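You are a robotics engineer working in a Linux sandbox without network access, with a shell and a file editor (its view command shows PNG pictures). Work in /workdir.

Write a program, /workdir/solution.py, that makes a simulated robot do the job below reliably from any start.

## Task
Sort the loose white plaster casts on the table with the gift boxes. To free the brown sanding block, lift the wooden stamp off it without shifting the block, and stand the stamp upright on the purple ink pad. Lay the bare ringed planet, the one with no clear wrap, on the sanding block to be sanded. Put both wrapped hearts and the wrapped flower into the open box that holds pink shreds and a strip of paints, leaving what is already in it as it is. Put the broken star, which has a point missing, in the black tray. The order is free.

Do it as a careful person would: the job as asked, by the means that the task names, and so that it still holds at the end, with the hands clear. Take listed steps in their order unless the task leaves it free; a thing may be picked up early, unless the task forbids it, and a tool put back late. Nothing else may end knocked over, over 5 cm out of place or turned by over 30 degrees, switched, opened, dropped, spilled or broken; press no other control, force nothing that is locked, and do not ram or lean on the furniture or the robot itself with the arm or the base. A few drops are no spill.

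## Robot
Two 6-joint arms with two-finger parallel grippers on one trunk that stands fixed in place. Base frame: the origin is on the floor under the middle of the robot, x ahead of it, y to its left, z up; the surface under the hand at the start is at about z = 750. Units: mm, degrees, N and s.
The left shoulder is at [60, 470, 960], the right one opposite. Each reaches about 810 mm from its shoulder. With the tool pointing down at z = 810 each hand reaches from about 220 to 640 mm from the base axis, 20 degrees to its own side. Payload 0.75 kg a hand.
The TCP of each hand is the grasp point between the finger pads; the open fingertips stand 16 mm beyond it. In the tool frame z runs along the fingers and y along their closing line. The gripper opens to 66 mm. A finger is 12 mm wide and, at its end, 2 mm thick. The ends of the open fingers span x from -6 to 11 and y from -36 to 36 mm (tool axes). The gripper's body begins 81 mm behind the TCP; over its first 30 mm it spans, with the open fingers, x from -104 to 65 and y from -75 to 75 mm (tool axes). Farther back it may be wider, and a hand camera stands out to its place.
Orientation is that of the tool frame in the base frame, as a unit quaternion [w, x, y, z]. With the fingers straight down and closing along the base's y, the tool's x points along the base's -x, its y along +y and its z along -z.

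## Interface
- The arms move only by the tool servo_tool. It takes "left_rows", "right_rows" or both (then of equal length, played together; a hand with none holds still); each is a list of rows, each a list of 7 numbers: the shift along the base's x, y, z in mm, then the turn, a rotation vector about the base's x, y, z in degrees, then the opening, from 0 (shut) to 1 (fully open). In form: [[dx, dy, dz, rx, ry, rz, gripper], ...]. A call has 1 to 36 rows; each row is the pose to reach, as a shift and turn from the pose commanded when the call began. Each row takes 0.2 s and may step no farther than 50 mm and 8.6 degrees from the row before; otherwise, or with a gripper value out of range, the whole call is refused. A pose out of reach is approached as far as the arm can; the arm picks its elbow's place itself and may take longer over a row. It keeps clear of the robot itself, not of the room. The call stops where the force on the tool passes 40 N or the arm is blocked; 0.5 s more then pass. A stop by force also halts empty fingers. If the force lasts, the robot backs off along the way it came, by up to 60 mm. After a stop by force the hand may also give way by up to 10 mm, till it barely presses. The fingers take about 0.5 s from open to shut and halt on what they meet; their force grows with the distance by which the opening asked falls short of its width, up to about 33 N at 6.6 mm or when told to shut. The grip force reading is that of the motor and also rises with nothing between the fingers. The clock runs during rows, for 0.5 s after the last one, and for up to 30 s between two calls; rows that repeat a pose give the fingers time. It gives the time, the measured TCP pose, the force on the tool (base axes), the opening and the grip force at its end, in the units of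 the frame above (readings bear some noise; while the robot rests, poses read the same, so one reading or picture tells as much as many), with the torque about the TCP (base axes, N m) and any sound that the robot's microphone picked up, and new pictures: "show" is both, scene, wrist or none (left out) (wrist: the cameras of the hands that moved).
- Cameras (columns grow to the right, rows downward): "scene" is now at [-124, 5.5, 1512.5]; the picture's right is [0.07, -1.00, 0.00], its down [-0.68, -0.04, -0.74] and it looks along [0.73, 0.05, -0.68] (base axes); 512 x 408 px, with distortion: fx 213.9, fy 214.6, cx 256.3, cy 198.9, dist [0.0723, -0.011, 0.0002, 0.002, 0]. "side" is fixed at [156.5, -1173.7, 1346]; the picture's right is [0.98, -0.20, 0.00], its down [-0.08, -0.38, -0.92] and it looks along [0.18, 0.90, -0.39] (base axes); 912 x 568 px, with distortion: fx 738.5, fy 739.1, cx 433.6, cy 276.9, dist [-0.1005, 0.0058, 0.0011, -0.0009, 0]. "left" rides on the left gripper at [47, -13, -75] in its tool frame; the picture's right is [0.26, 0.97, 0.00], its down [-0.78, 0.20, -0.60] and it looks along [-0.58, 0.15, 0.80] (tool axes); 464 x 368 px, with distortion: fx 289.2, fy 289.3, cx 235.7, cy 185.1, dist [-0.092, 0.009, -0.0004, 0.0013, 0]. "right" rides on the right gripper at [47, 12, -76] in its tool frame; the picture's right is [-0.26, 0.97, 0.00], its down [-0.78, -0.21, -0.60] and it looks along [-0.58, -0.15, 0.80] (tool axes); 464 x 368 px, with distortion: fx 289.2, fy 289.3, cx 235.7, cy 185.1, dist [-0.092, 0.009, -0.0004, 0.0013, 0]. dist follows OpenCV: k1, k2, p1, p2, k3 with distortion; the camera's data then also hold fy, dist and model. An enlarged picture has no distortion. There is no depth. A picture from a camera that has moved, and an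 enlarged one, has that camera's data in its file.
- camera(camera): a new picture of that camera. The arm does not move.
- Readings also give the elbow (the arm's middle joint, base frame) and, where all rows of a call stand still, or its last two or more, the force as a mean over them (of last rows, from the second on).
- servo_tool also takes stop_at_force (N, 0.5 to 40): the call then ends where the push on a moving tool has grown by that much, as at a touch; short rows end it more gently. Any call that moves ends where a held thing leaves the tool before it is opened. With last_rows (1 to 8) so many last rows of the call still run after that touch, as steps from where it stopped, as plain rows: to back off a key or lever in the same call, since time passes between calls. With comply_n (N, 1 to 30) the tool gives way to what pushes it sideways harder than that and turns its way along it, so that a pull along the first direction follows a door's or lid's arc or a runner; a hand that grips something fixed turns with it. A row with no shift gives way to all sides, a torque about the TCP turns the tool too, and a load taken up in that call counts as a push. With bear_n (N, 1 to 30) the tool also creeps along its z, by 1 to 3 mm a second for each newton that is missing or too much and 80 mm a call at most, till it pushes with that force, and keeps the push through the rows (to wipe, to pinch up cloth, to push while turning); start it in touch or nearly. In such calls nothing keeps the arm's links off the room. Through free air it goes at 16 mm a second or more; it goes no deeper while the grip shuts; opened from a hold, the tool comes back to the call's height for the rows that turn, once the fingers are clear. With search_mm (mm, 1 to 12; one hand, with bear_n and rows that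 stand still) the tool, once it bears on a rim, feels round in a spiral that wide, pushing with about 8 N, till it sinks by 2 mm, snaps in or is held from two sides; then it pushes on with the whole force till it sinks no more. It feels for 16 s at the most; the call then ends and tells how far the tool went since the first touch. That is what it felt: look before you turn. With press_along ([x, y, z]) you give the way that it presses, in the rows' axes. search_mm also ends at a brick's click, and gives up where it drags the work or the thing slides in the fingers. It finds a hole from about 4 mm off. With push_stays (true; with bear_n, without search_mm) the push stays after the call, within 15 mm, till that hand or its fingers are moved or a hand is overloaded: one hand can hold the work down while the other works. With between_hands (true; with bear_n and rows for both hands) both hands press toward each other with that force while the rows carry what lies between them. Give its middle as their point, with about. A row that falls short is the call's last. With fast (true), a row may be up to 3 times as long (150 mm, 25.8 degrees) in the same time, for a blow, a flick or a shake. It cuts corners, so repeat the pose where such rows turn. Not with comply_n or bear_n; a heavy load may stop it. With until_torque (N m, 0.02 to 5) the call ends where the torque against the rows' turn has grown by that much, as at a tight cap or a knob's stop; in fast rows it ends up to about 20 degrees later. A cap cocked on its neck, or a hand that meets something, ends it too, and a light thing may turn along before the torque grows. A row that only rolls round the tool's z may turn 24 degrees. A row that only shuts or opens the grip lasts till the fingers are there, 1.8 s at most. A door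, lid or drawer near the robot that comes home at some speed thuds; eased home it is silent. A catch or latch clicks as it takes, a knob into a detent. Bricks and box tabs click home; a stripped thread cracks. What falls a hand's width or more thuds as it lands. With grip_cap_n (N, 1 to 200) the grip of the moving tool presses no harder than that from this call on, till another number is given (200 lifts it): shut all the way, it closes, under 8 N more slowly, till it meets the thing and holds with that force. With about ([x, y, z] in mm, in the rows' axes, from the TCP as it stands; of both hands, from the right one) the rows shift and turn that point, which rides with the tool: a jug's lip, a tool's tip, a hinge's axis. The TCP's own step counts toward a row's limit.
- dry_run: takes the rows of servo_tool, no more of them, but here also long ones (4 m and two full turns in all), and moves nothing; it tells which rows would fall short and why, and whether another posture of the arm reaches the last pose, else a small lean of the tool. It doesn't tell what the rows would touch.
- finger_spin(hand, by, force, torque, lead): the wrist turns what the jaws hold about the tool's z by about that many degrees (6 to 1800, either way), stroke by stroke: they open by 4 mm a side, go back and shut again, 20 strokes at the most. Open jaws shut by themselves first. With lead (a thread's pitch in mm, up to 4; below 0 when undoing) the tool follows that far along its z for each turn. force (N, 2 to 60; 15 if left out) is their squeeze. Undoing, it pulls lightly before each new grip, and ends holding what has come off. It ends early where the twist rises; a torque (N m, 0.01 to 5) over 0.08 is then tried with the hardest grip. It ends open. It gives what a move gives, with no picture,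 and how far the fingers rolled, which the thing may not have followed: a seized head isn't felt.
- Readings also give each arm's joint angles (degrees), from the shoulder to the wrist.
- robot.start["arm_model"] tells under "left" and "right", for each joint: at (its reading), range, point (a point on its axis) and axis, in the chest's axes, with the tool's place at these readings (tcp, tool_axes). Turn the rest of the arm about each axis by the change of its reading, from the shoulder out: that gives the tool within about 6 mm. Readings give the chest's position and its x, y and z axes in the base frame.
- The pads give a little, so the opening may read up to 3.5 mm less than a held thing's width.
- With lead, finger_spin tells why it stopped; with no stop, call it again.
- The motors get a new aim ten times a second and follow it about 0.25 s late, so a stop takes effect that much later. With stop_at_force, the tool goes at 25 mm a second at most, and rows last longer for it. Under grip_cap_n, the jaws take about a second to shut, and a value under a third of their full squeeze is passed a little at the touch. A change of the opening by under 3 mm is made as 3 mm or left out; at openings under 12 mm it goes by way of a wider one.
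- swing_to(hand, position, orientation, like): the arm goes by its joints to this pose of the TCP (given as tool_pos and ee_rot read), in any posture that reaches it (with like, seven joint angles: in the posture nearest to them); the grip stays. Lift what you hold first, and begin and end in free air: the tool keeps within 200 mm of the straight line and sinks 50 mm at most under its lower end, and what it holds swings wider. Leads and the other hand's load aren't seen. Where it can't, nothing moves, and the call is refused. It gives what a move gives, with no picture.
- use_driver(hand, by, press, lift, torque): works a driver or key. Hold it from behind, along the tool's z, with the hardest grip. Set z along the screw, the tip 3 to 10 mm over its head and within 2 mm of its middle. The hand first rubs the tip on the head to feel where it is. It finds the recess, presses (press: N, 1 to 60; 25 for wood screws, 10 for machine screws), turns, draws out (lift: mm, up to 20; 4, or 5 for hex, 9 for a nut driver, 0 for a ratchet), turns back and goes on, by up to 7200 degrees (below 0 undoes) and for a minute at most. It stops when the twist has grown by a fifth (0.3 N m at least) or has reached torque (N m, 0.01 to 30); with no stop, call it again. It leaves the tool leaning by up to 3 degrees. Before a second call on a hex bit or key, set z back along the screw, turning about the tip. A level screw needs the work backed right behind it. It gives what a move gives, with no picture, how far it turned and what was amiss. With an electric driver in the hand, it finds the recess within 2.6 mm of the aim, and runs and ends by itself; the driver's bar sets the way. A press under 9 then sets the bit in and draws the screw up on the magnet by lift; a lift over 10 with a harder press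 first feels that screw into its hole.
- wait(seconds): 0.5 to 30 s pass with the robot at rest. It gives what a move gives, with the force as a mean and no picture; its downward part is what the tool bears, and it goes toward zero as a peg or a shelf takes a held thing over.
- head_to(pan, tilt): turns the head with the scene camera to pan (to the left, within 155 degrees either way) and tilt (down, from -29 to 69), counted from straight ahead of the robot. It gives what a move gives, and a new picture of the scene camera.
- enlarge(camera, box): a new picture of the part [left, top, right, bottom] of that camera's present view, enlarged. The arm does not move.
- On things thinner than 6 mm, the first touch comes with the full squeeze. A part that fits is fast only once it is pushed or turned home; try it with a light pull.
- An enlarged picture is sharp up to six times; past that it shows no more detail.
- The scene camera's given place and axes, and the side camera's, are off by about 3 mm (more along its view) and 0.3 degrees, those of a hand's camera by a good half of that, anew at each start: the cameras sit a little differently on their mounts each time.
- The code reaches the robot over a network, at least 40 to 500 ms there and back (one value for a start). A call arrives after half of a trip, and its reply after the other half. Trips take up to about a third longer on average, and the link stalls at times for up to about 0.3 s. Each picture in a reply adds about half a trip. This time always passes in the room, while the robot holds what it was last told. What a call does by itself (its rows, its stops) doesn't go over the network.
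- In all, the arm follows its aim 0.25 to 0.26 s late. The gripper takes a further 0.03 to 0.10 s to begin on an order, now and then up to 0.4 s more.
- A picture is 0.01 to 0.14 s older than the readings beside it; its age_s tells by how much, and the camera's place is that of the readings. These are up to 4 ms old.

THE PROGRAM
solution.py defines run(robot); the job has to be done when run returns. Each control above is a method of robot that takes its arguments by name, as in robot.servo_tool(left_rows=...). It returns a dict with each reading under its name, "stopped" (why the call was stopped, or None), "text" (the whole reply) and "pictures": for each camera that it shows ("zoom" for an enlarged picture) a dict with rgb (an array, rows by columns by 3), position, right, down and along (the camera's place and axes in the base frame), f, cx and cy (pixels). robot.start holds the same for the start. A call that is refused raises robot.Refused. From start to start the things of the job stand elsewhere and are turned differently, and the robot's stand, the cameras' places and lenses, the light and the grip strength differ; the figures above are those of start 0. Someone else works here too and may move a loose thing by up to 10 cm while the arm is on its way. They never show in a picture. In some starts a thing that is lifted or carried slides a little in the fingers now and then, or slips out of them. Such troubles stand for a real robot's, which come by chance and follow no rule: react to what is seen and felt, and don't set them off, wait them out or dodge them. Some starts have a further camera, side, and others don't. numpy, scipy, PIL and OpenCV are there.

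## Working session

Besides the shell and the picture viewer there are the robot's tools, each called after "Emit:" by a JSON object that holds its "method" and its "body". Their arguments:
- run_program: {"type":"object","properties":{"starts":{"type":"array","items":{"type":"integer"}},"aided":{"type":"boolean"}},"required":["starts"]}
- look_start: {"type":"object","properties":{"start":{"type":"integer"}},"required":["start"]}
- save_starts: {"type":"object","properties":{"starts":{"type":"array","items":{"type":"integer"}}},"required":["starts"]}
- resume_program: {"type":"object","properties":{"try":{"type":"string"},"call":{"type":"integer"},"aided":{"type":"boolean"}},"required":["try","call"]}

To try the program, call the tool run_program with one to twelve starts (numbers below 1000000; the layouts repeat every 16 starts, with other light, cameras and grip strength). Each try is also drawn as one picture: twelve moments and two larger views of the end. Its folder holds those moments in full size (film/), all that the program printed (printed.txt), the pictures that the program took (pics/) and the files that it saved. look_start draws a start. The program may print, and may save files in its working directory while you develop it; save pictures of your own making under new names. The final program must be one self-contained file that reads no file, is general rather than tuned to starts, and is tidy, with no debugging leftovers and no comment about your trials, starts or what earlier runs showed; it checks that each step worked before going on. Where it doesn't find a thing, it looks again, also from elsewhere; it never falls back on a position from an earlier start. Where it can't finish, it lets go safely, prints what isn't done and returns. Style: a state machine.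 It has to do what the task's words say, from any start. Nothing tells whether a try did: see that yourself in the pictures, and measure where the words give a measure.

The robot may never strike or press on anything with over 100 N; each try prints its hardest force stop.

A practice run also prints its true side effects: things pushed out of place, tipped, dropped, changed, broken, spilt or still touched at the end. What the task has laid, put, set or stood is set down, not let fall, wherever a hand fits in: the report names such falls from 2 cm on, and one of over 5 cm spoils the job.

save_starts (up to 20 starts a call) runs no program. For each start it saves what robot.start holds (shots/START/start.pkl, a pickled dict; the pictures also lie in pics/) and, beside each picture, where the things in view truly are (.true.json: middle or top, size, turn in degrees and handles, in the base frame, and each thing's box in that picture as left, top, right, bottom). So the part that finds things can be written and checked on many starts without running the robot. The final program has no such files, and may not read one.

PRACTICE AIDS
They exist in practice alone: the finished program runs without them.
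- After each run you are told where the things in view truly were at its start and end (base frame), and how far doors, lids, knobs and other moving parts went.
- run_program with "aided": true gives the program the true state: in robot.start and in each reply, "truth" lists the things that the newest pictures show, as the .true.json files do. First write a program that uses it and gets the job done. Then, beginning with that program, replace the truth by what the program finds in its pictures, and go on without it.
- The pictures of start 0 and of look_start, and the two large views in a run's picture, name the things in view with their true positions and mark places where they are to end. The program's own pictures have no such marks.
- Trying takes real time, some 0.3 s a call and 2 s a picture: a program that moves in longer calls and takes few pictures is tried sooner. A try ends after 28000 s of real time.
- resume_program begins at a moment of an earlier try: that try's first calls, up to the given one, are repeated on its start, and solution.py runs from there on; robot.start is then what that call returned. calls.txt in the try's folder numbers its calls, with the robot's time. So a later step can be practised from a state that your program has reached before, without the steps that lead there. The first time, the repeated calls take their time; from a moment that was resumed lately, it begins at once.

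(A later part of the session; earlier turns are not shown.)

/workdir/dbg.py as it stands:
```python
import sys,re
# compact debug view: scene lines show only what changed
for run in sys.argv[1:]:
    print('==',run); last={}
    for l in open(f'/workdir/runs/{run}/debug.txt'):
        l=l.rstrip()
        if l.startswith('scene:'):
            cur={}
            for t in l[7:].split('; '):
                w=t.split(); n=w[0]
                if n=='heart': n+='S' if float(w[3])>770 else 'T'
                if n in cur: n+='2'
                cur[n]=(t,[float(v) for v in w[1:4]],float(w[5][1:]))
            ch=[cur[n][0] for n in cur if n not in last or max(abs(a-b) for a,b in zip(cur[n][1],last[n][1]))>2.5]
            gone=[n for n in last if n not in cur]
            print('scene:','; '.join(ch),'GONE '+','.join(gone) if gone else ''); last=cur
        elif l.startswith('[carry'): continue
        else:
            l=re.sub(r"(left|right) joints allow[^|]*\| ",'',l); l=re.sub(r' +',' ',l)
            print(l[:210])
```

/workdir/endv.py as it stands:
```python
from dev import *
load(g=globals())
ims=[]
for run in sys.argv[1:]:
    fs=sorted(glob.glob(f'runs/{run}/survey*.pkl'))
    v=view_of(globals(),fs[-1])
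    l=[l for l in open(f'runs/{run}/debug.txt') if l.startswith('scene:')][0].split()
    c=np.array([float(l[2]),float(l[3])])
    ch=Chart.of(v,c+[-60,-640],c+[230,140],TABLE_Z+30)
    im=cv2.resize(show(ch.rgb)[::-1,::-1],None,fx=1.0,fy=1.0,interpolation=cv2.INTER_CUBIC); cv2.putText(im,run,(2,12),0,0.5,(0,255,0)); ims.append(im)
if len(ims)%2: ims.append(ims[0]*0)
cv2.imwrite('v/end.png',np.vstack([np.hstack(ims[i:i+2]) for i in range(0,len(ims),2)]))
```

```bash
cd /workdir && cat v/s1.txt | tail -40; cat v/s2.txt | tail -40; ls; pgrep -af python
```

```text
7 [482. 179.] 36s 8 ok PRE heartS r y59 l36 q5=31 room8 t0 PUSH gNone cost67 | heartS l y-38 l32 q5=31 room0 t30 up32 bk11,0 g-63.0 cost52 tip0 hand9 low8
8 [432.  29.] 19s 7 ok 
9 [332. 229.] 32s 7 ok 
10 [432. 279.] 31s 7 ok 
11 [282.  29.] 21s 7 ok 
12 [432.  29.] 20s 7 ok 
13 [482. 229.] 25s 8 ok PRE heartS r y63 l40 q5=35 room4 t0 PUSH gNone cost73
14 [282. 229.] 37s 7 ok lower l y-150 l-8 q5=10 room5 t-50 up100 bk0,0 g-63.0 cost64 tip0 hand8 low
15 [482. 229.] 28s 8 ok PRE heartS r y59 l40 q5=36 room10 t0 PUSH gNone cost68 | heartS l y-38 l32 q5=23 room0 t30 up32 bk11,0 g-63.0 cost57 tip0 hand9 low8
16 [382. 179.] 23s 7 ok PRE lanet r y-95 l-16 q5=35 room2 t0 PUSH gNone cost28
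17 [432. 229.] 28s 7 ok 
18 [482.  79.] 31s 7 ok 
19 [432.  79.] 27s 7 ok 
20 [482.  29.] 14s 7 ok 
21 [332. 229.] 28s 7 ok 
22 [432.  79.] 29s 7 ok 
23 [282. 229.] 74s 8 ok 
24 [332.  29.] 37s 7 ok  star r y-21 l12 q5=20 room-0 t-40 up32 bk0,0 gNone cost29 tip0 hand12 low1
25 [382.  29.] 27s 7 ok 
26 [482. 129.] 21s 7 ok 
27 [282. 229.] 41s 7 ok 
28 [432. 229.] 23s 7 ok 
29 [482. -21.] 31s 8 ok 
30 [282.  29.] 44s 7 ok 
31 [382. 279.] 30s 7 ok 
32 [482.  29.] 24s 7 ok 
33 [482.  79.] 28s 7 ok 
34 [282. -21.] 37s 7 ok 
35 [282.  79.] 40s 8 ok 
36 [332.  29.] 15s 7 ok 
37 [282. 229.] 38s 8 ok 
38 [282. 129.] 29s 8 ok PRE heart l y-57 l36 q5=28 room13 t0 PUSH gNone cost64
39 [482. 129.] 19s 7 ok 
40 [382. 229.] 18s 7 ok PRE lanet r y-87 l-20 q5=36 room2 t0 PUSH gNone cost28 | lower l y-140 l-24 q5=15 room2 t-50 up24 bk38,0 g-63.0 cost44 tip0 hand8 lo
41 [432. 279.] 31s 8 ok 
42 [282. 229.] 32s 7 ok 
43 [382. 179.] 17s 7 ok 
44 [432.  29.] 27s 7 ok 
45 [482. 179.] 30s 8 ok PRE heartS r y58 l36 q5=31 room9 t0 PUSH gNone cost67 | heartS l y-39 l32 q5=34 room0 t30 up32 bk10,0 g-63.0 cost52 tip0 hand9 low8
46 [382. 279.] 36s 8 ok 
67 [432.  79.] 21s 7 ok 
68 [382. 129.] 24s 7 ok 
69 [282. 179.] 27s 7 ok lower l y-40 l20 q5=18 room4 t0 up42 bk41,0 g-63.0 cost65 tip0 hand2 low6 x
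70 [432.  79.] 19s 7 ok 
71 [482.  29.] 15s 7 ok 
72 [482. 229.] 22s 8 ok PRE heartS r y59 l40 q5=33 room9 t0 PUSH gNone cost68 | heartS l y-38 l32 q5=24 room-0 t30 up32 bk12,0 g-63.0 cost58 tip0 hand9 low
73 [432. 129.] 27s 7 ok 
74 [282. 279.] 38s 8 ok  star r y39 l4 q5=27 room2 t-30 up32 bk0,0 gNone cost16 tip0 hand12 low12 x | PRE lower l y-48 l24 q5=37 room12 t0 PUSH gNone cost62 | lower l y-18 l16 q5=24 room2 t0 up70 bk0,0 g-63.0 cost55 tip0 hand16 low12 
75 [432.  29.] 28s 7 ok 
76 [382. 229.] 20s 7 ok 
77 [282. 229.] 45s 7 ok 
78 [432.  79.] 31s 7 ok PRE lanet r y-95 l-20 q5=39 room2 t0 PUSH gNone cost26
79 [282. 279.] 47s 8 ok 
80 [482. 229.] 38s 8 ok PRE heartS r y60 l40 q5=30 room9 t0 PUSH gNone cost69 | heartS l y-37 l32 q5=27 room0 t30 up32 bk12,0 g-63.0 cost55 tip0 hand9 low8
81 [282.  79.] 31s 7 ok 
82 [432. 279.] 34s 7 ok 
83 [432.  29.] 29s 7 ok PRE lanet r y-92 l-8 q5=43 room-0 t0 PUSH gNone cost34
84 [432. 229.] 35s 7 ok 
85 [432. -21.] 26s 7 ok 
86 [482. 179.] 44s 11 LEFT ['heart [  18. -196.] y-90'] PRE heartS r y59 l36 q5=31 room8 t0 PUSH gNone cost68 | PRE heartS r y44 l24 q5=39 room15 t0 PUSH gNone cost61 | PRE heartS r y74 l40 q5=34 room8 t0 PUSH gNone cost68 | PRE heartS r y44 l28 q5=33 room11 t0 PUSH gNone cost62 | PRE heartS r y74 l40 q5=35 room1 t0 PUSH gNone cost81
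87 [432. 179.] 34s 7 ok 
88 [382.  29.] 18s 7 ok 
89 [482. 179.] 50s 8 ok PRE heartS r y60 l36 q5=32 room8 t0 PUSH gNone cost68 | heartS l y-37 l32 q5=29 room2 t30 up32 bk10,0 g-63.0 cost50 tip0 hand9 low8 | PRE lanet r y-92 l-8 q5=53 room1 t0 PUSH gNone cost28
90 [432.  79.] 23s 7 ok 
91 [432.  29.] 23s 7 ok 
92 [382. 179.] 44s 7 ok  star r y97 l20 q5=50 room1 t-50 up32 bk0,0 gNone cost20 tip0 hand12 low12  | PRE lanet r y-89 l-8 q5=42 room1 t0 PUSH gNone cost28
93 [482. 279.] 30s 7 ok 
94 [282.  29.] 24s 7 ok 
95 [382. 129.] 17s 7 ok 
96 [432. 229.] 23s 7 ok PRE lanet r y-94 l-20 q5=40 room2 t0 PUSH gNone cost28
97 [282. 229.] 30s 7 ok lower l y-34 l16 q5=24 room2 t10 up70 bk11,0 g-63.0 cost54 tip0 hand11 low9
98 [332. 279.] 32s 7 ok 
99 [482. 129.] 13s 7 ok 
100 [432. 229.] 20s 7 ok 
101 [332. 279.] 29s 7 ok 
102 [382.  29.] 27s 7 ok 
103 [382.  29.] 13s 7 ok 
104 [432. 229.] 28s 7 ok 
105 [282. 179.] 32s 7 ok 
106 [382. 279.] 38s 8 ok 
V13.pkl
an1.py
an2.py
an3.py
an4.py
an5.py
an6.py
build.py
cal.pkl
dbg.py
debug.txt
dev.py
devlib.py
endv.py
exp1.py
exp2.py
exp3.py
exp4.py
m1.py
m2.py
m3.py
mont.py
pf.py
pics
reg0.py
runs
shots
solution.py
src
src_018
src_021
src_023
start0
stuck1.pkl
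stuck2.pkl
sub.py
t1.py
t10.py
t11.py
t12.py
t13.py
t14.py
t15.py
t16.py
t17.py
t18.py
t19.py
t2.py
t20.py
t21.py
t22.py
t23.py
t24.py
t25.py
t26.py
t27.py
t28.py
t29.py
t3.py
t30.py
t31.py
t32.py
t33.py
t34.py
t35.py
t36.py
t37.py
t38.py
t39.py
t4.py
t40.py
t41.py
t42.py
t43.py
t44.py
t45.py
t46.py
t47.py
t48.py
t49.py
t5.py
t50.py
t51.py
t52.py
t53.py
t54.py
t55.py
t56.py
t6.py
t7.py
t8.py
t9.py
tab.py
tr.py
v
x1.py
x2.py
x3.py
x4.py
x5.py
10371 timeout 2400 python3 t56.py 0 60
10373 timeout 2400 python3 t56.py 60 120
```

```bash
cd /workdir && cat src/h_job.py
```

```text
# --------------------------------------------------------------------------
# The job
# --------------------------------------------------------------------------

ERRANDS = ((STAMP, PAD), (STAR, TRAY), (PLANET, BLOCK), (FLOWER, BOX), (HEART, BOX))
WANTED = {HEART: 2, FLOWER: 1, STAR: 1, PLANET: 1, STAMP: 1, BLOCK: 1, PAD: 1, TRAY: 1}
PARKED = {side: Pose(np.array([290.0, y, 1080.0]), hand_axes(0)) for side, y in (("left", 520.0), ("right", -520.0))}
# Where each hand looks to learn its errors: x and y from the box, z, yaw and lean.
LOOKOUTS = {"left": ((4, 240, 940, 0, -5), (-21, 240, 900, -50, 10), (-12, 240, 890, 70, 5),
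                     (-20, 90, 950, 100, 0), (-20, 50, 960, -90, 10)),
            "right": ((4, -520, 940, 0, -5), (-21, -520, 900, 50, 10), (-12, -520, 890, -70, 5),
                      (-15, -220, 950, -80, 0), (-15, -160, 930, -90, -15))}
SEARCH_STOPS = {"left": (330, 190), "right": (-660, -520, -380, -240)}      # y from the box
MOST_TROUBLES = 14
MOST_SEARCHES = 6
MOST_PREPARATIONS = 5
HEAD_PANS = (0, 12, -12, 0)


def is_placed(thing, target):
    return target.kind is not BOX and thing.pose.at[2] > TABLE_Z and target.covers(thing.pose.at, 16)


def is_near(thing, other, mm, degrees):
    return (thing.kind is other.kind and np.linalg.norm(thing.pose.at - other.pose.at) < mm
            and abs(wrap(thing.pose.yaw - other.pose.yaw, thing.kind.period)) < degrees)


class Job:
    """A state machine: each state is a method that returns the next one."""

    def __init__(self, robot):
        self.robot = robot
        self.arms = [Arm(robot, side) for side in SHOULDERS]
        self.scene = self.table = self.move = None
        self.held_gap = None    # the fingers' gap round the thing in the hand
        self.sighted = []       # things that only a hand's camera has shown
        self.doubted = []       # things that a hand's camera failed to confirm
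        self.phantoms = []      # doubted things in whose place the fingers found nothing
        self.delivered = None   # the kind that last left the hand for the box, and its slot unless it slipped out
        self.boxed = {}         # what has been put into each slot of the box
        self.prepared = []      # the kinds that were moved only to make room
        self.troubles = self.searches = 0

    def run(self):
        state = self.begin
        while state:
            debug_state(state)  # DEBUG
            try:
                state = state()
            except (Trouble, self.robot.Refused, ValueError, LookupError, cv2.error) as trouble:
                debug_trouble(trouble)  # DEBUG
                print(f"Trouble in '{state.__name__}': {trouble}")
                self.troubles += 1
                state = self.recover if self.troubles < MOST_TROUBLES + 4 else self.finish

    # ---- What is known ----

    def wanted(self):
        """How many things of each kind there should be outside the box."""
        return {kind: count - list(self.boxed.values()).count(kind) for kind, count in WANTED.items()}

    def missing(self):
        return [kind for kind, count in self.wanted().items() if len(self.scene.all(kind)) < count]

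    def read(self, view):
        return read_scene(Chart.of(view, *WORK_AREA, TABLE_Z + 10), self.scene, self.wanted(), self.phantoms)

    def adopt(self, things):
        """Adds those things to the scene that are missing from it; returns them."""
        adopted = []
        for thing in things:
            if thing.kind in self.missing() and not self.scene.has_one_like(thing):
                self.scene.add(thing)
                adopted.append(thing)
        return adopted

    def errands(self):
        """The things that aren't where they belong, each with its target; the highest first."""
        targets = ((kind, self.scene.one(target)) for kind, target in ERRANDS)
        return sorted(((thing, target) for kind, target in targets if target for thing in self.scene.all(kind)
                       if not is_placed(thing, target)), key=lambda errand: -errand[0].pose.at[2])

    def free_slots(self):
        return [slot for slot in BOX_SLOTS if slot not in self.boxed]

    def count_delivery(self, before):
        """Counts the delivered cast as boxed if it no longer shows outside and a slot has become whiter."""
        (kind, aimed_at), self.delivered = self.delivered, None
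        gains = {slot: self.scene.whiteness[slot] - before.whiteness[slot] + 0.12 * (slot == aimed_at)
                 for slot in self.free_slots()}
        note("  gains", {k: round(float(v), 2) for k, v in gains.items()})  # DEBUG
        if kind in self.missing() and max(gains.values()) > 0.15:
            self.boxed[max(gains, key=gains.get)] = kind

    def is_doubted(self, thing):
        return any(is_near(thing, other, 4, 10) for other in self.doubted)

    def holds(self):
        return self.held_gap is not None and self.move.arm.gap > 0.6 * self.held_gap

    def confirm(self, thing, hidden_by):
        """The thing as the moving hand's camera finds it. If it seems moved, the head must look again first."""
        view, z = self.move.arm.look(self.table), thing.kind.slices[len(thing.kind.slices) // 2][0, 2]
        chart = Chart.of(view, thing.pose.at[:2] - 130, thing.pose.at[:2] + 130, thing.pose.at[2] + z)
        finder = Finder(chart, least_shown=0.7 if thing.kind.grips else 0.25)
        finder.hide(hidden_by)
        found = finder.refit_box(thing) if thing.kind is BOX else finder.fit(thing, 14, 16)
        debug_look(self, finder, thing, found)  # DEBUG
        if not (found.score >= STILL and is_near(found, thing, 13, 12) or self.is_doubted(thing)):
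            self.doubted.append(thing)
            raise Trouble(f"the {thing.kind.name} isn't where it was")
        return found if found.score >= SEEN else thing

    def look_from(self, arm, ahead, across, z, yaw, lean):
        """The hand camera's view from a pose given by its x and y from the box; None if the way isn't free."""
        x, y, _ = self.scene.one(BOX).pose.at
        pose = Pose(np.array([max(x + ahead, 280), y + across, z]), hand_axes(yaw, lean))
        path = route_or_none(arm, pose, self.scene)
        if path is None:
            return None
        arm.run(path)
        return arm.look(self.table)

    def park(self, arm):
        if np.linalg.norm(arm.pose.at - PARKED[arm.side].at) > 40:
            arm.run(route(arm, PARKED[arm.side], self.scene))

    # ---- States: getting to know the table ----

    def begin(self):
        for arm in self.arms:
            x, y, _ = 0.15 * SHOULDERS[arm.side] + 0.85 * arm.pose.at
            above = Pose(np.array([x, y, PARKED[arm.side].at[2]]), hand_axes(0))
            corners = arm.joints_for([above, PARKED[arm.side]])
            arm.run(joint_path(arm.side, [arm.joints, *corners[np.isfinite(corners[:, 0])]], 28))
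        self.robot.head_to(pan=HEAD_PANS[self.troubles], tilt=HEAD_TILT)
        return self.survey

    def survey(self):
        areas, before = [WORK_AREA], self.scene
        if before:
            middle = before.one(BOX).pose.at[:2]
            areas.insert(0, (middle + [-70, -790], middle + [260, 440]))
        for area in areas:
            view = survey(self.robot, *area)
            scene = self.read(view)
            debug_blind(scene)  # DEBUG
            if scene is None:
                raise Trouble("the open box isn't in sight")
            self.scene, self.table = scene, TableMap(view, scene)
            debug_scene(self, view)  # DEBUG
            if self.delivered:
                self.count_delivery(before)
            if not self.missing():
                break
        return self.search if any(arm.calibration.gains for arm in self.arms) else self.calibrate

    def calibrate(self):
        for arm in self.arms:
            for lookout in LOOKOUTS[arm.side]:
                self.look_from(arm, *lookout)
                debug_cal(arm, lookout[1])  # DEBUG
            self.park(arm)
        return self.search

    def search(self):
        """Looks along the table with the hands' cameras for anything that the head camera doesn't show."""
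        self.sighted = self.adopt(self.sighted)
        if self.missing() and self.searches < MOST_SEARCHES:
            self.searches += 1
            for arm in self.arms:
                for across in SEARCH_STOPS[arm.side]:
                    view = self.missing() and self.look_from(arm, -20, across, 990, 0, -10)
                    if view:
                        self.sighted += self.adopt(self.read(view).things)
                        debug_search(self, view)  # DEBUG
                self.park(arm)
        return self.choose

    def choose(self):
        if self.troubles >= MOST_TROUBLES:
            return self.finish
        stamp = self.scene.one(STAMP)
        for thing, target in self.errands():
            if target.kind is BLOCK and (stamp is None or target.covers(stamp.pose.at)):
                continue
            may_prepare = thing.kind in CASTS and self.prepared.count(thing.kind) < MOST_PREPARATIONS
            self.move = plan_errand(self.arms, thing, target, self.scene, self.free_slots(), may_prepare)
            if self.move:
                self.prepared += [] if self.move.target else [thing.kind]
                debug_move(self)  # DEBUG
                return self.approach
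        return self.finish

    # ---- States: moving one thing ----

    def approach(self):
        arm = self.move.arm
        self.sighted = [thing for thing in self.sighted if thing is not self.move.thing]
        arm.set_fingers(self.move.grip.opening)
        arm.run(route(arm, self.move.grasp @ hover(), self.scene))
        return self.aim

    def aim(self):
        thing = self.move.thing
        found = self.confirm(thing, self.scene.screens(thing.pose.at[2]))
        if not self.move.way:   # a fork stays square to the neighbour
            found = replace(found, pose=Pose(found.pose.at, thing.pose.axes))
        self.scene, self.move = self.scene.replaced(thing, found), replace(self.move, thing=found)
        return self.descend if self.move.way else self.push

    def descend(self):
        """A cast is held only near its foot, so the fingertips go down to what it lies on."""
        move, arm = self.move, self.move.arm
        feels = move.thing.kind in CASTS and not self.scene.is_soft(move.thing.pose.at)
        arm.run(arm.line(move.grasp @ hover(0.4)))
        arm.run(arm.line(move.grasp.shifted(3.5 * feels * UP), mm=5), free=False)
        touched = feels and arm.feel_down(move.grasp.at[2] - 9)
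        debug_at(arm, move.grasp, "down")  # DEBUG
        short = (arm.pose.at - move.grasp.at)[2]
        if short > 7:
            raise Trouble(f"the fingers didn't get down round the {move.thing.kind.name}")
        if touched:
            arm.calibration.low += short
            arm.ease_up(0.8)
        return self.grip

    def push(self):
        """Lowers the parted fingers straight down between the thing and its neighbour, and draws it away."""
        move, arm = self.move, self.move.arm
        arm.run(arm.line(move.grasp.shifted(38 * UP)))
        arm.run(arm.line(move.grasp.shifted(3 * UP), mm=4), free=False)
        debug_at(arm, move.grasp, "fork")  # DEBUG
        if (arm.pose.at - move.grasp.at)[2] > 9:
            raise Trouble(f"the fingers didn't get down behind the {move.thing.kind.name}")
        end = move.goal.pose.shifted(3 * UP) @ move.hold
        arm.run(arm.line(arm.pose.shifted(7 * unit(end.at - arm.pose.at))), free=False)
        arm.set_fingers(move.grip.width)
        arm.run(arm.line(end, mm=4), free=False)
        debug_at(arm, move.goal.pose @ move.hold, "pushed")  # DEBUG
        return self.release

    def grip(self):
        move, arm = self.move, self.move.arm
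        arm.set_fingers(0)
        debug_at(arm, move.grasp, "shut")  # DEBUG
        if arm.gap < 3 and self.is_doubted(move.thing):
            self.phantoms.append(move.thing)
        if not 0.75 * move.grip.width < arm.gap < move.grip.width + 6:
            raise Trouble(f"the fingers missed the {move.thing.kind.name}")
        self.held_gap = arm.gap
        return self.carry

    def carry(self):
        move, arm = self.move, self.move.arm
        now = arm.pose @ move.hold.inverse()
        lifted = now.shifted(UP * (move.way[0].at[2] - now.at[2]))
        arm.run(arm.line(*[pose @ move.hold for pose in [lifted, *move.way[1:]]], mm=12), free=False)
        debug_at(arm, move.way[-1] @ move.hold, "carried")  # DEBUG
        if not self.holds():
            raise Trouble(f"the {move.thing.kind.name} has slipped")
        return self.check_target if move.target else self.set_down

    def check_target(self):
        move = self.move
        found = self.confirm(move.target, [replace(move.thing, pose=move.arm.pose @ move.hold.inverse())])
        shift = (found.pose.at - move.target.pose.at) * ramp(found.score, 0.5, 0.75)
        self.move = replace(move, goal=replace(move.goal, pose=move.goal.pose.shifted(shift)))
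        return self.set_down

    def set_down(self):
        move, arm = self.move, self.move.arm
        end = move.goal.pose @ move.hold
        arm.run(arm.line(end.shifted(UP * (arm.pose.at - end.at)[2]), end.shifted(7 * UP), mm=4), free=False)
        arm.feel_down(end.at[2] - 10)
        debug_at(arm, end, "set", "wrist")  # DEBUG
        if move.target and (arm.pose.at - end.at)[2] > 14:
            raise Trouble(f"the {move.thing.kind.name} doesn't get down to its place")
        if not self.holds():
            raise Trouble(f"the {move.thing.kind.name} has slipped")
        arm.ease_up(2.0 if move.thing.kind in CASTS else 0.0)   # or the parting fingertips would drag the support along
        debug_at(arm, end, "eased")  # DEBUG
        return self.release

    def release(self):
        move, arm = self.move, self.move.arm
        arm.set_fingers(release_opening(move, self.scene))
        self.held_gap = None
        if move.goal.slot is not None:
            self.delivered = move.thing.kind, move.goal.slot
        self.scene = self.scene.replaced(move.thing, replace(move.thing, pose=move.goal.pose))
        return self.withdraw

    def withdraw(self):
        arm, self.move = self.move.arm, None
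        if arm.pose.at[2] < TABLE_Z + 150:
            raised = arm.pose.shifted(14 * UP)
            arm.run(arm.line(raised, raised @ Pose(np.array([0.0, 0.0, -36.0]), np.eye(3))))
        return self.clear

    def clear(self):
        for arm in self.arms:
            self.park(arm)
        return self.survey

    # ---- States: when something has gone wrong, and the end ----

    def recover(self):
        """Ends the move under way without letting anything fall."""
        move = self.move
        if self.scene is None:
            return self.begin if self.troubles < len(HEAD_PANS) else self.finish
        if move is None:
            return self.clear
        move.arm.failures.append(move.grasp)
        now = move.arm.pose @ move.hold.inverse()
        if self.holds():
            if move.target is None:
                return self.let_go
            way = carry_way(move, now, move.thing.pose, self.scene)[1] or move.way[::-1]
            self.move = replace(move, target=None, goal=Goal(move.thing.pose), way=way)
            return self.carry
        if self.held_gap and move.goal.slot is not None and self.scene.one(BOX).covers(now.at, -40):
            self.delivered = move.thing.kind, None
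        elif move.arm.opening < move.grip.opening:
            move.arm.set_fingers(move.grip.opening)
        self.held_gap = None
        return self.withdraw

    def let_go(self):
        """Lowers the held thing where it is, until it rests."""
        move, arm = self.move, self.move.arm
        now = arm.pose @ move.hold.inverse()
        self.move = replace(move, goal=Goal(now.shifted(UP * (self.scene.floor(now.at) - now.at[2]))))
        with contextlib.suppress(Trouble):
            arm.run(arm.line(self.move.goal.pose.shifted(3 * UP) @ move.hold, mm=3), free=False)
        return self.release

    def finish(self):
        if self.scene is None:
            undone = ["the open box wasn't found, so nothing was moved"]
        else:
            undone = [f"a {kind.name} wasn't found" for kind in self.missing()]
            undone += [f"the {thing.kind.name} isn't at the {target.kind.name}" for thing, target in self.errands()]
        print(f"Not done: {'; '.join(undone)}." if undone else "Done.")


def run(robot):
    robot = Logged(robot)  # DEBUG
    Job(robot).run()
```

```bash
cd /workdir && python3 endv.py 027_start136; ls runs/027_start136 runs/027_start136/* | head -120; python3 dbg.py 027_start136 | grep -v " cal " | head -80; grep LEFT v/s1.txt v/s2.txt | cut -c1-200
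```

```text
runs/027_start136/calls.txt
runs/027_start136/d01_scene.jpg
runs/027_start136/d02_look.jpg
runs/027_start136/d03_look.jpg
runs/027_start136/d05_scene.jpg
runs/027_start136/d06_look.jpg
runs/027_start136/d07_look.jpg
runs/027_start136/d09_scene.jpg
runs/027_start136/d10_look.jpg
runs/027_start136/d12_scene.jpg
runs/027_start136/d13_look.jpg
runs/027_start136/d15_scene.jpg
runs/027_start136/d16_look.jpg
runs/027_start136/d17_look.jpg
runs/027_start136/d19_scene.jpg
runs/027_start136/d20_look.jpg
runs/027_start136/d21_look.jpg
runs/027_start136/d23_scene.jpg
runs/027_start136/d24_look.jpg
runs/027_start136/d25_look.jpg
runs/027_start136/d27_scene.jpg
runs/027_start136/d29_scene.jpg
runs/027_start136/debug.txt
runs/027_start136/film.png
runs/027_start136/log.pkl
runs/027_start136/printed.txt
runs/027_start136/solution.py
runs/027_start136/survey00.pkl
runs/027_start136/survey04.pkl
runs/027_start136/survey08.pkl
runs/027_start136/survey11.pkl
runs/027_start136/survey14.pkl
runs/027_start136/survey18.pkl
runs/027_start136/survey22.pkl
runs/027_start136/survey26.pkl
runs/027_start136/survey28.pkl

runs/027_start136:
calls.txt
d01_scene.jpg
d02_look.jpg
d03_look.jpg
d05_scene.jpg
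d06_look.jpg
d07_look.jpg
d09_scene.jpg
d10_look.jpg
d12_scene.jpg
d13_look.jpg
d15_scene.jpg
d16_look.jpg
d17_look.jpg
d19_scene.jpg
d20_look.jpg
d21_look.jpg
d23_scene.jpg
d24_look.jpg
d25_look.jpg
d27_scene.jpg
d29_scene.jpg
debug.txt
film
film.png
log.pkl
pics
printed.txt
solution.py
survey00.pkl
survey04.pkl
survey08.pkl
survey11.pkl
survey14.pkl
survey18.pkl
survey22.pkl
survey26.pkl
survey28.pkl

runs/027_start136/film:
00_0s.png
01_18s.png
02_54s.png
03_77s.png
04_105s.png
05_133s.png
06_163s.png
07_203s.png
08_250s.png
09_289s.png
10_349s.png
11_376s.png

runs/027_start136/pics:
000_left.json
000_left.png
000_right.json
000_right.png
000_scene.json
000_scene.png
000_side.json
000_side.png
004_scene.json
004_scene.png
005_scene.json
005_scene.png
006_zoom.json
006_zoom.png
007_zoom.json
007_zoom.png
008_zoom.json
008_zoom.png
009_zoom.json
009_zoom.png
010_zoom.json
010_zoom.png
011_zoom.json
011_zoom.png
012_zoom.json
012_zoom.png
013_zoom.json
013_zoom.png
== 027_start136
scene: box 432 129 750 y2 s0.84; block 463 -220 750 y-90 s0.75; pad 460 -127 750 y0 s0.80; sponge 464 -40 750 y90 s0.75; tray 582 -372 750 y90 s0.56; stamp 462 -219 781 y89 s0.62; heart 435 343 750 y175 s0.75; star 456 -502 750 y116 s0.73; flower 467 439 750 y25 s0.69; planet 466 -302 750 y-4 s0.66; heart 468 -40 782 y-85 s0.65 
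[choose call 36 t 65]
MOVE heart: right y56 l28 q5=28 room9 turn-10 up32 bk39 tip0 slot -63.0 cost42 to [419. 65.4 790. ]
 look heart shift [ 1.5 -0. ] turn -5 score 0.66 pics 5 call 39
 down miss [1.2 1.4 2.6 0.1 0. 0.2] gap 66.0 f 5
 shut miss [ 1.9 3. 3.2 0.4 -0.3 0.2] gap 54.8 f 4
 carried miss [-0.4 0.4 0.3 -0.1 -0.1 0.2] gap 54.8 f 2
 look open box shift [2.4 4.2] turn 0 score 1.00 pics 5 call 44
 feel 16.8/4 15.2/4 12.9/4 12.4/5 12.1/6 12.1/7 12.1/7 11.6/9 11.5/10 11.3/12 touch
 set miss [ 1.3 3. 1.3 1.1 -0.8 0.2] gap 54.8 f 12
 eased miss [ 1. 1.9 3.3 0.6 -0.5 -0. ] gap 54.8 f -9
scene:  GONE heartS
 gains {-63.0: 0.55, 63.0: 0.0, 0.0: -0.01}
[choose call 65 t 105]
MOVE stamp: right y57 l4 q5=56 room10 turn-80 up16 bk0 tip0 slot None cost5 to [ 459.8 -126.7 764.5]
 look stamp shift [ 1. -3.] turn -4 score 0.51 pics 6 call 68
 down miss [-2.2 -0.1 -0.7 -0.2 0.3 -0.3] gap 59.6 f 5
 shut miss [-2.2 -0.1 -0.8 -0.2 0.3 -0.3] gap 25.2 f 4
 carried miss [-0.3 -0.2 -0.3 0.2 -0.1 -0.2] gap 25.2 f -1
 look ink pad shift [ 4.5 -1. ] turn -3 score 0.89 pics 6 call 73
 feel 15.8/6 14.0/5 11.3/4 10.2/6 9.7/10 9.9/11 touch
 set miss [ 0.8 -1.1 -0.1 0.3 -0.4 -0.2] gap 25.2 f 11
 eased miss [ 1. -1.1 0. 0.3 -0.4 -0.2] gap 25.2 f 5
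scene: stamp 463 -127 764 y11 s0.60 
[choose call 89 t 143]
MOVE broken star: right y116 l0 q5=40 room39 turn30 up32 bk0 tip0 slot None cost5 to [ 582.1 -372.3 754. ]
 look broken star shift [ 1. -2.5] turn 1 score 0.88 pics 7 call 92
 feel 11.6/5 10.5/4 8.4/6 8.0/14 touch
 down miss [-1. -0.8 -1. -0.3 -0. -0.4] gap 61.6 f 14
 shut miss [-1.6 -0.5 1.1 -0.2 0.1 -0.1] gap 41.6 f -1
 !! call 100 time_s: 169.4 | stopped in row 18 (right hand): the held thing left the tool; the commanded pose is now the measured one stopped in row 18 (right hand): the held thing left the tool; the commanded 
TROUBLE the right arm was stopped: stopped in row 18 (right hand): the held thing left the tool; the commanded pose is now the measured one call 100
[recover call 100 t 169]
scene: star 556 -411 754 y134 s0.51 
[choose call 108 t 179]
MOVE PRE planet: right y92 l20 q5=40 room5 turn0 PUSH slot None cost22 to [ 463.8 -333.9 750. ]
 look planet shift [-1.5 -1. ] turn 6 score 0.65 pics 8 call 111
 fork miss [-1.1 0.8 3.4 0.3 0.3 0.1] gap 65.2 f 8
 pushed miss [ 1.3 -0.6 3.6 0.3 -0.3 0.6] gap 53.6 f -9
scene: planet 466 -330 750 y6 s0.83 
[choose call 124 t 210]
MOVE planet: right y6 l8 q5=32 room8 turn60 up16 bk0 tip0 slot None cost6 to [ 462.4 -219.5 781. ]
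 look planet shift [-0.5 -1. ] turn -1 score 0.94 pics 9 call 127
 feel 12.9/4 10.7/5 9.6/5 8.5/8 8.4/14 touch
 down miss [ 2. -0.1 -0.6 0.1 -0.2 0.1] gap 61.6 f 14
 shut miss [ 2.8 0.3 1.4 0.1 -0.4 -0. ] gap 44.8 f -1
 carried miss [-0. -0.8 -0.4 0.2 0.2 0.1] gap 44.4 f 2
 look sanding block shift [ 0.5 -1.5] turn 0 score 0.44 pics 10 call 137
 feel 17.7/5 15.5/4 12.8/5 11.4/5 11.3/8 11.1/11 11.0/11 10.8/13 touch
 set miss [ 1.6 2.3 0.8 0.6 -0.7 0.1] gap 44.4 f 13
 eased miss [ 1.4 3. 3.1 0.5 -0.8 0.1] gap 44.4 f -8
scene: planet 462 -215 781 y73 s0.65 
[choose call 155 t 254]
MOVE flower: left y-155 l-12 q5=28 room8 turn0 up24 bk41 tip0 slot 63.0 cost23 to [415.8 188.3 790. ]
 look flower shift [-0.5 2. ] turn -1 score 0.67 pics 4 call 158
 feel 11.1/6 9.4/5 8.3/6 8.2/10 7.9/16 touch
 down miss [ 1.4 0.4 -1.1 -0.1 -0.4 0.4] gap 66.0 f 16
 shut miss [ 2.2 0.5 1.4 0.1 -0.6 0.2] gap 52.8 f -1
 carried miss [-1.5 -0. -1.6 0.2 0.2 -0.1] gap 52.8 f 0
 look open box shift [6.7 4.3] turn 0 score 1.00 pics 4 call 168
 feel 16.1/5 14.1/5 12.4/6 12.2/9 12.0/10 11.9/14 touch
 set miss [ 1.8 -0.4 1.9 -0. -0.6 -0.2] gap 52.8 f 14
 eased miss [ 1.5 0.7 3.9 0.3 -0.4 -0.2] gap 52.8 f -9
scene:  GONE flower
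 gains {63.0: 0.73, 0.0: -0.02}
[choose call 185 t 309]
MOVE heart: left y-139 l0 q5=41 room10 turn-50 up42 bk0 tip18 slot 0.0 cost18 to [417.4 128.4 790. ]
 look heart shift [ 1. -0.5] turn -2 score 0.70 pics 5 call 188
 feel 11.4/7 11.3/10 11.4/14 touch
 down miss [-0.5 -0.2 2.4 0.1 -0.2 -0. ] gap 66.0 f 14
 shut miss [-0.8 0.3 1.9 -0.1 -0.1 -0.1] gap 54.4 f -3
 carried miss [-0.1 0.7 -0.5 0.3 0.1 0.3] gap 54.4 f -0
 look open box shift [0. 0.] turn 0 score 1.00 pics 5 call 197
 feel 22.8/12 22.5/12 22.1/14 21.8/15 21.3/15 20.5/17 touch
 set miss [ 3.2 -1.9 10.5 -1.3 -0.9 -0.2] gap 54.4 f 17
 eased miss [ 3.6 -2.3 11.8 -1.1 -0.6 -0.1] gap 54.4 f -8
scene: box 436 126 750 y1 s0.83 GONE heartT,star
 gains {0.0: 0.4}
scene: star 556 -411 754 y134 s0.51 
v/s2.txt:86 [482. 179.] 44s 11 LEFT ['heart [  18. -196.] y-90'] PRE heartS r y59 l36 q5=31 room8 t0 PUSH gNone cost68 | PRE heartS r y44 l24 q5=39 room15 t0 PUSH gNone cost61 | PRE heartS r y74 l40 q
```

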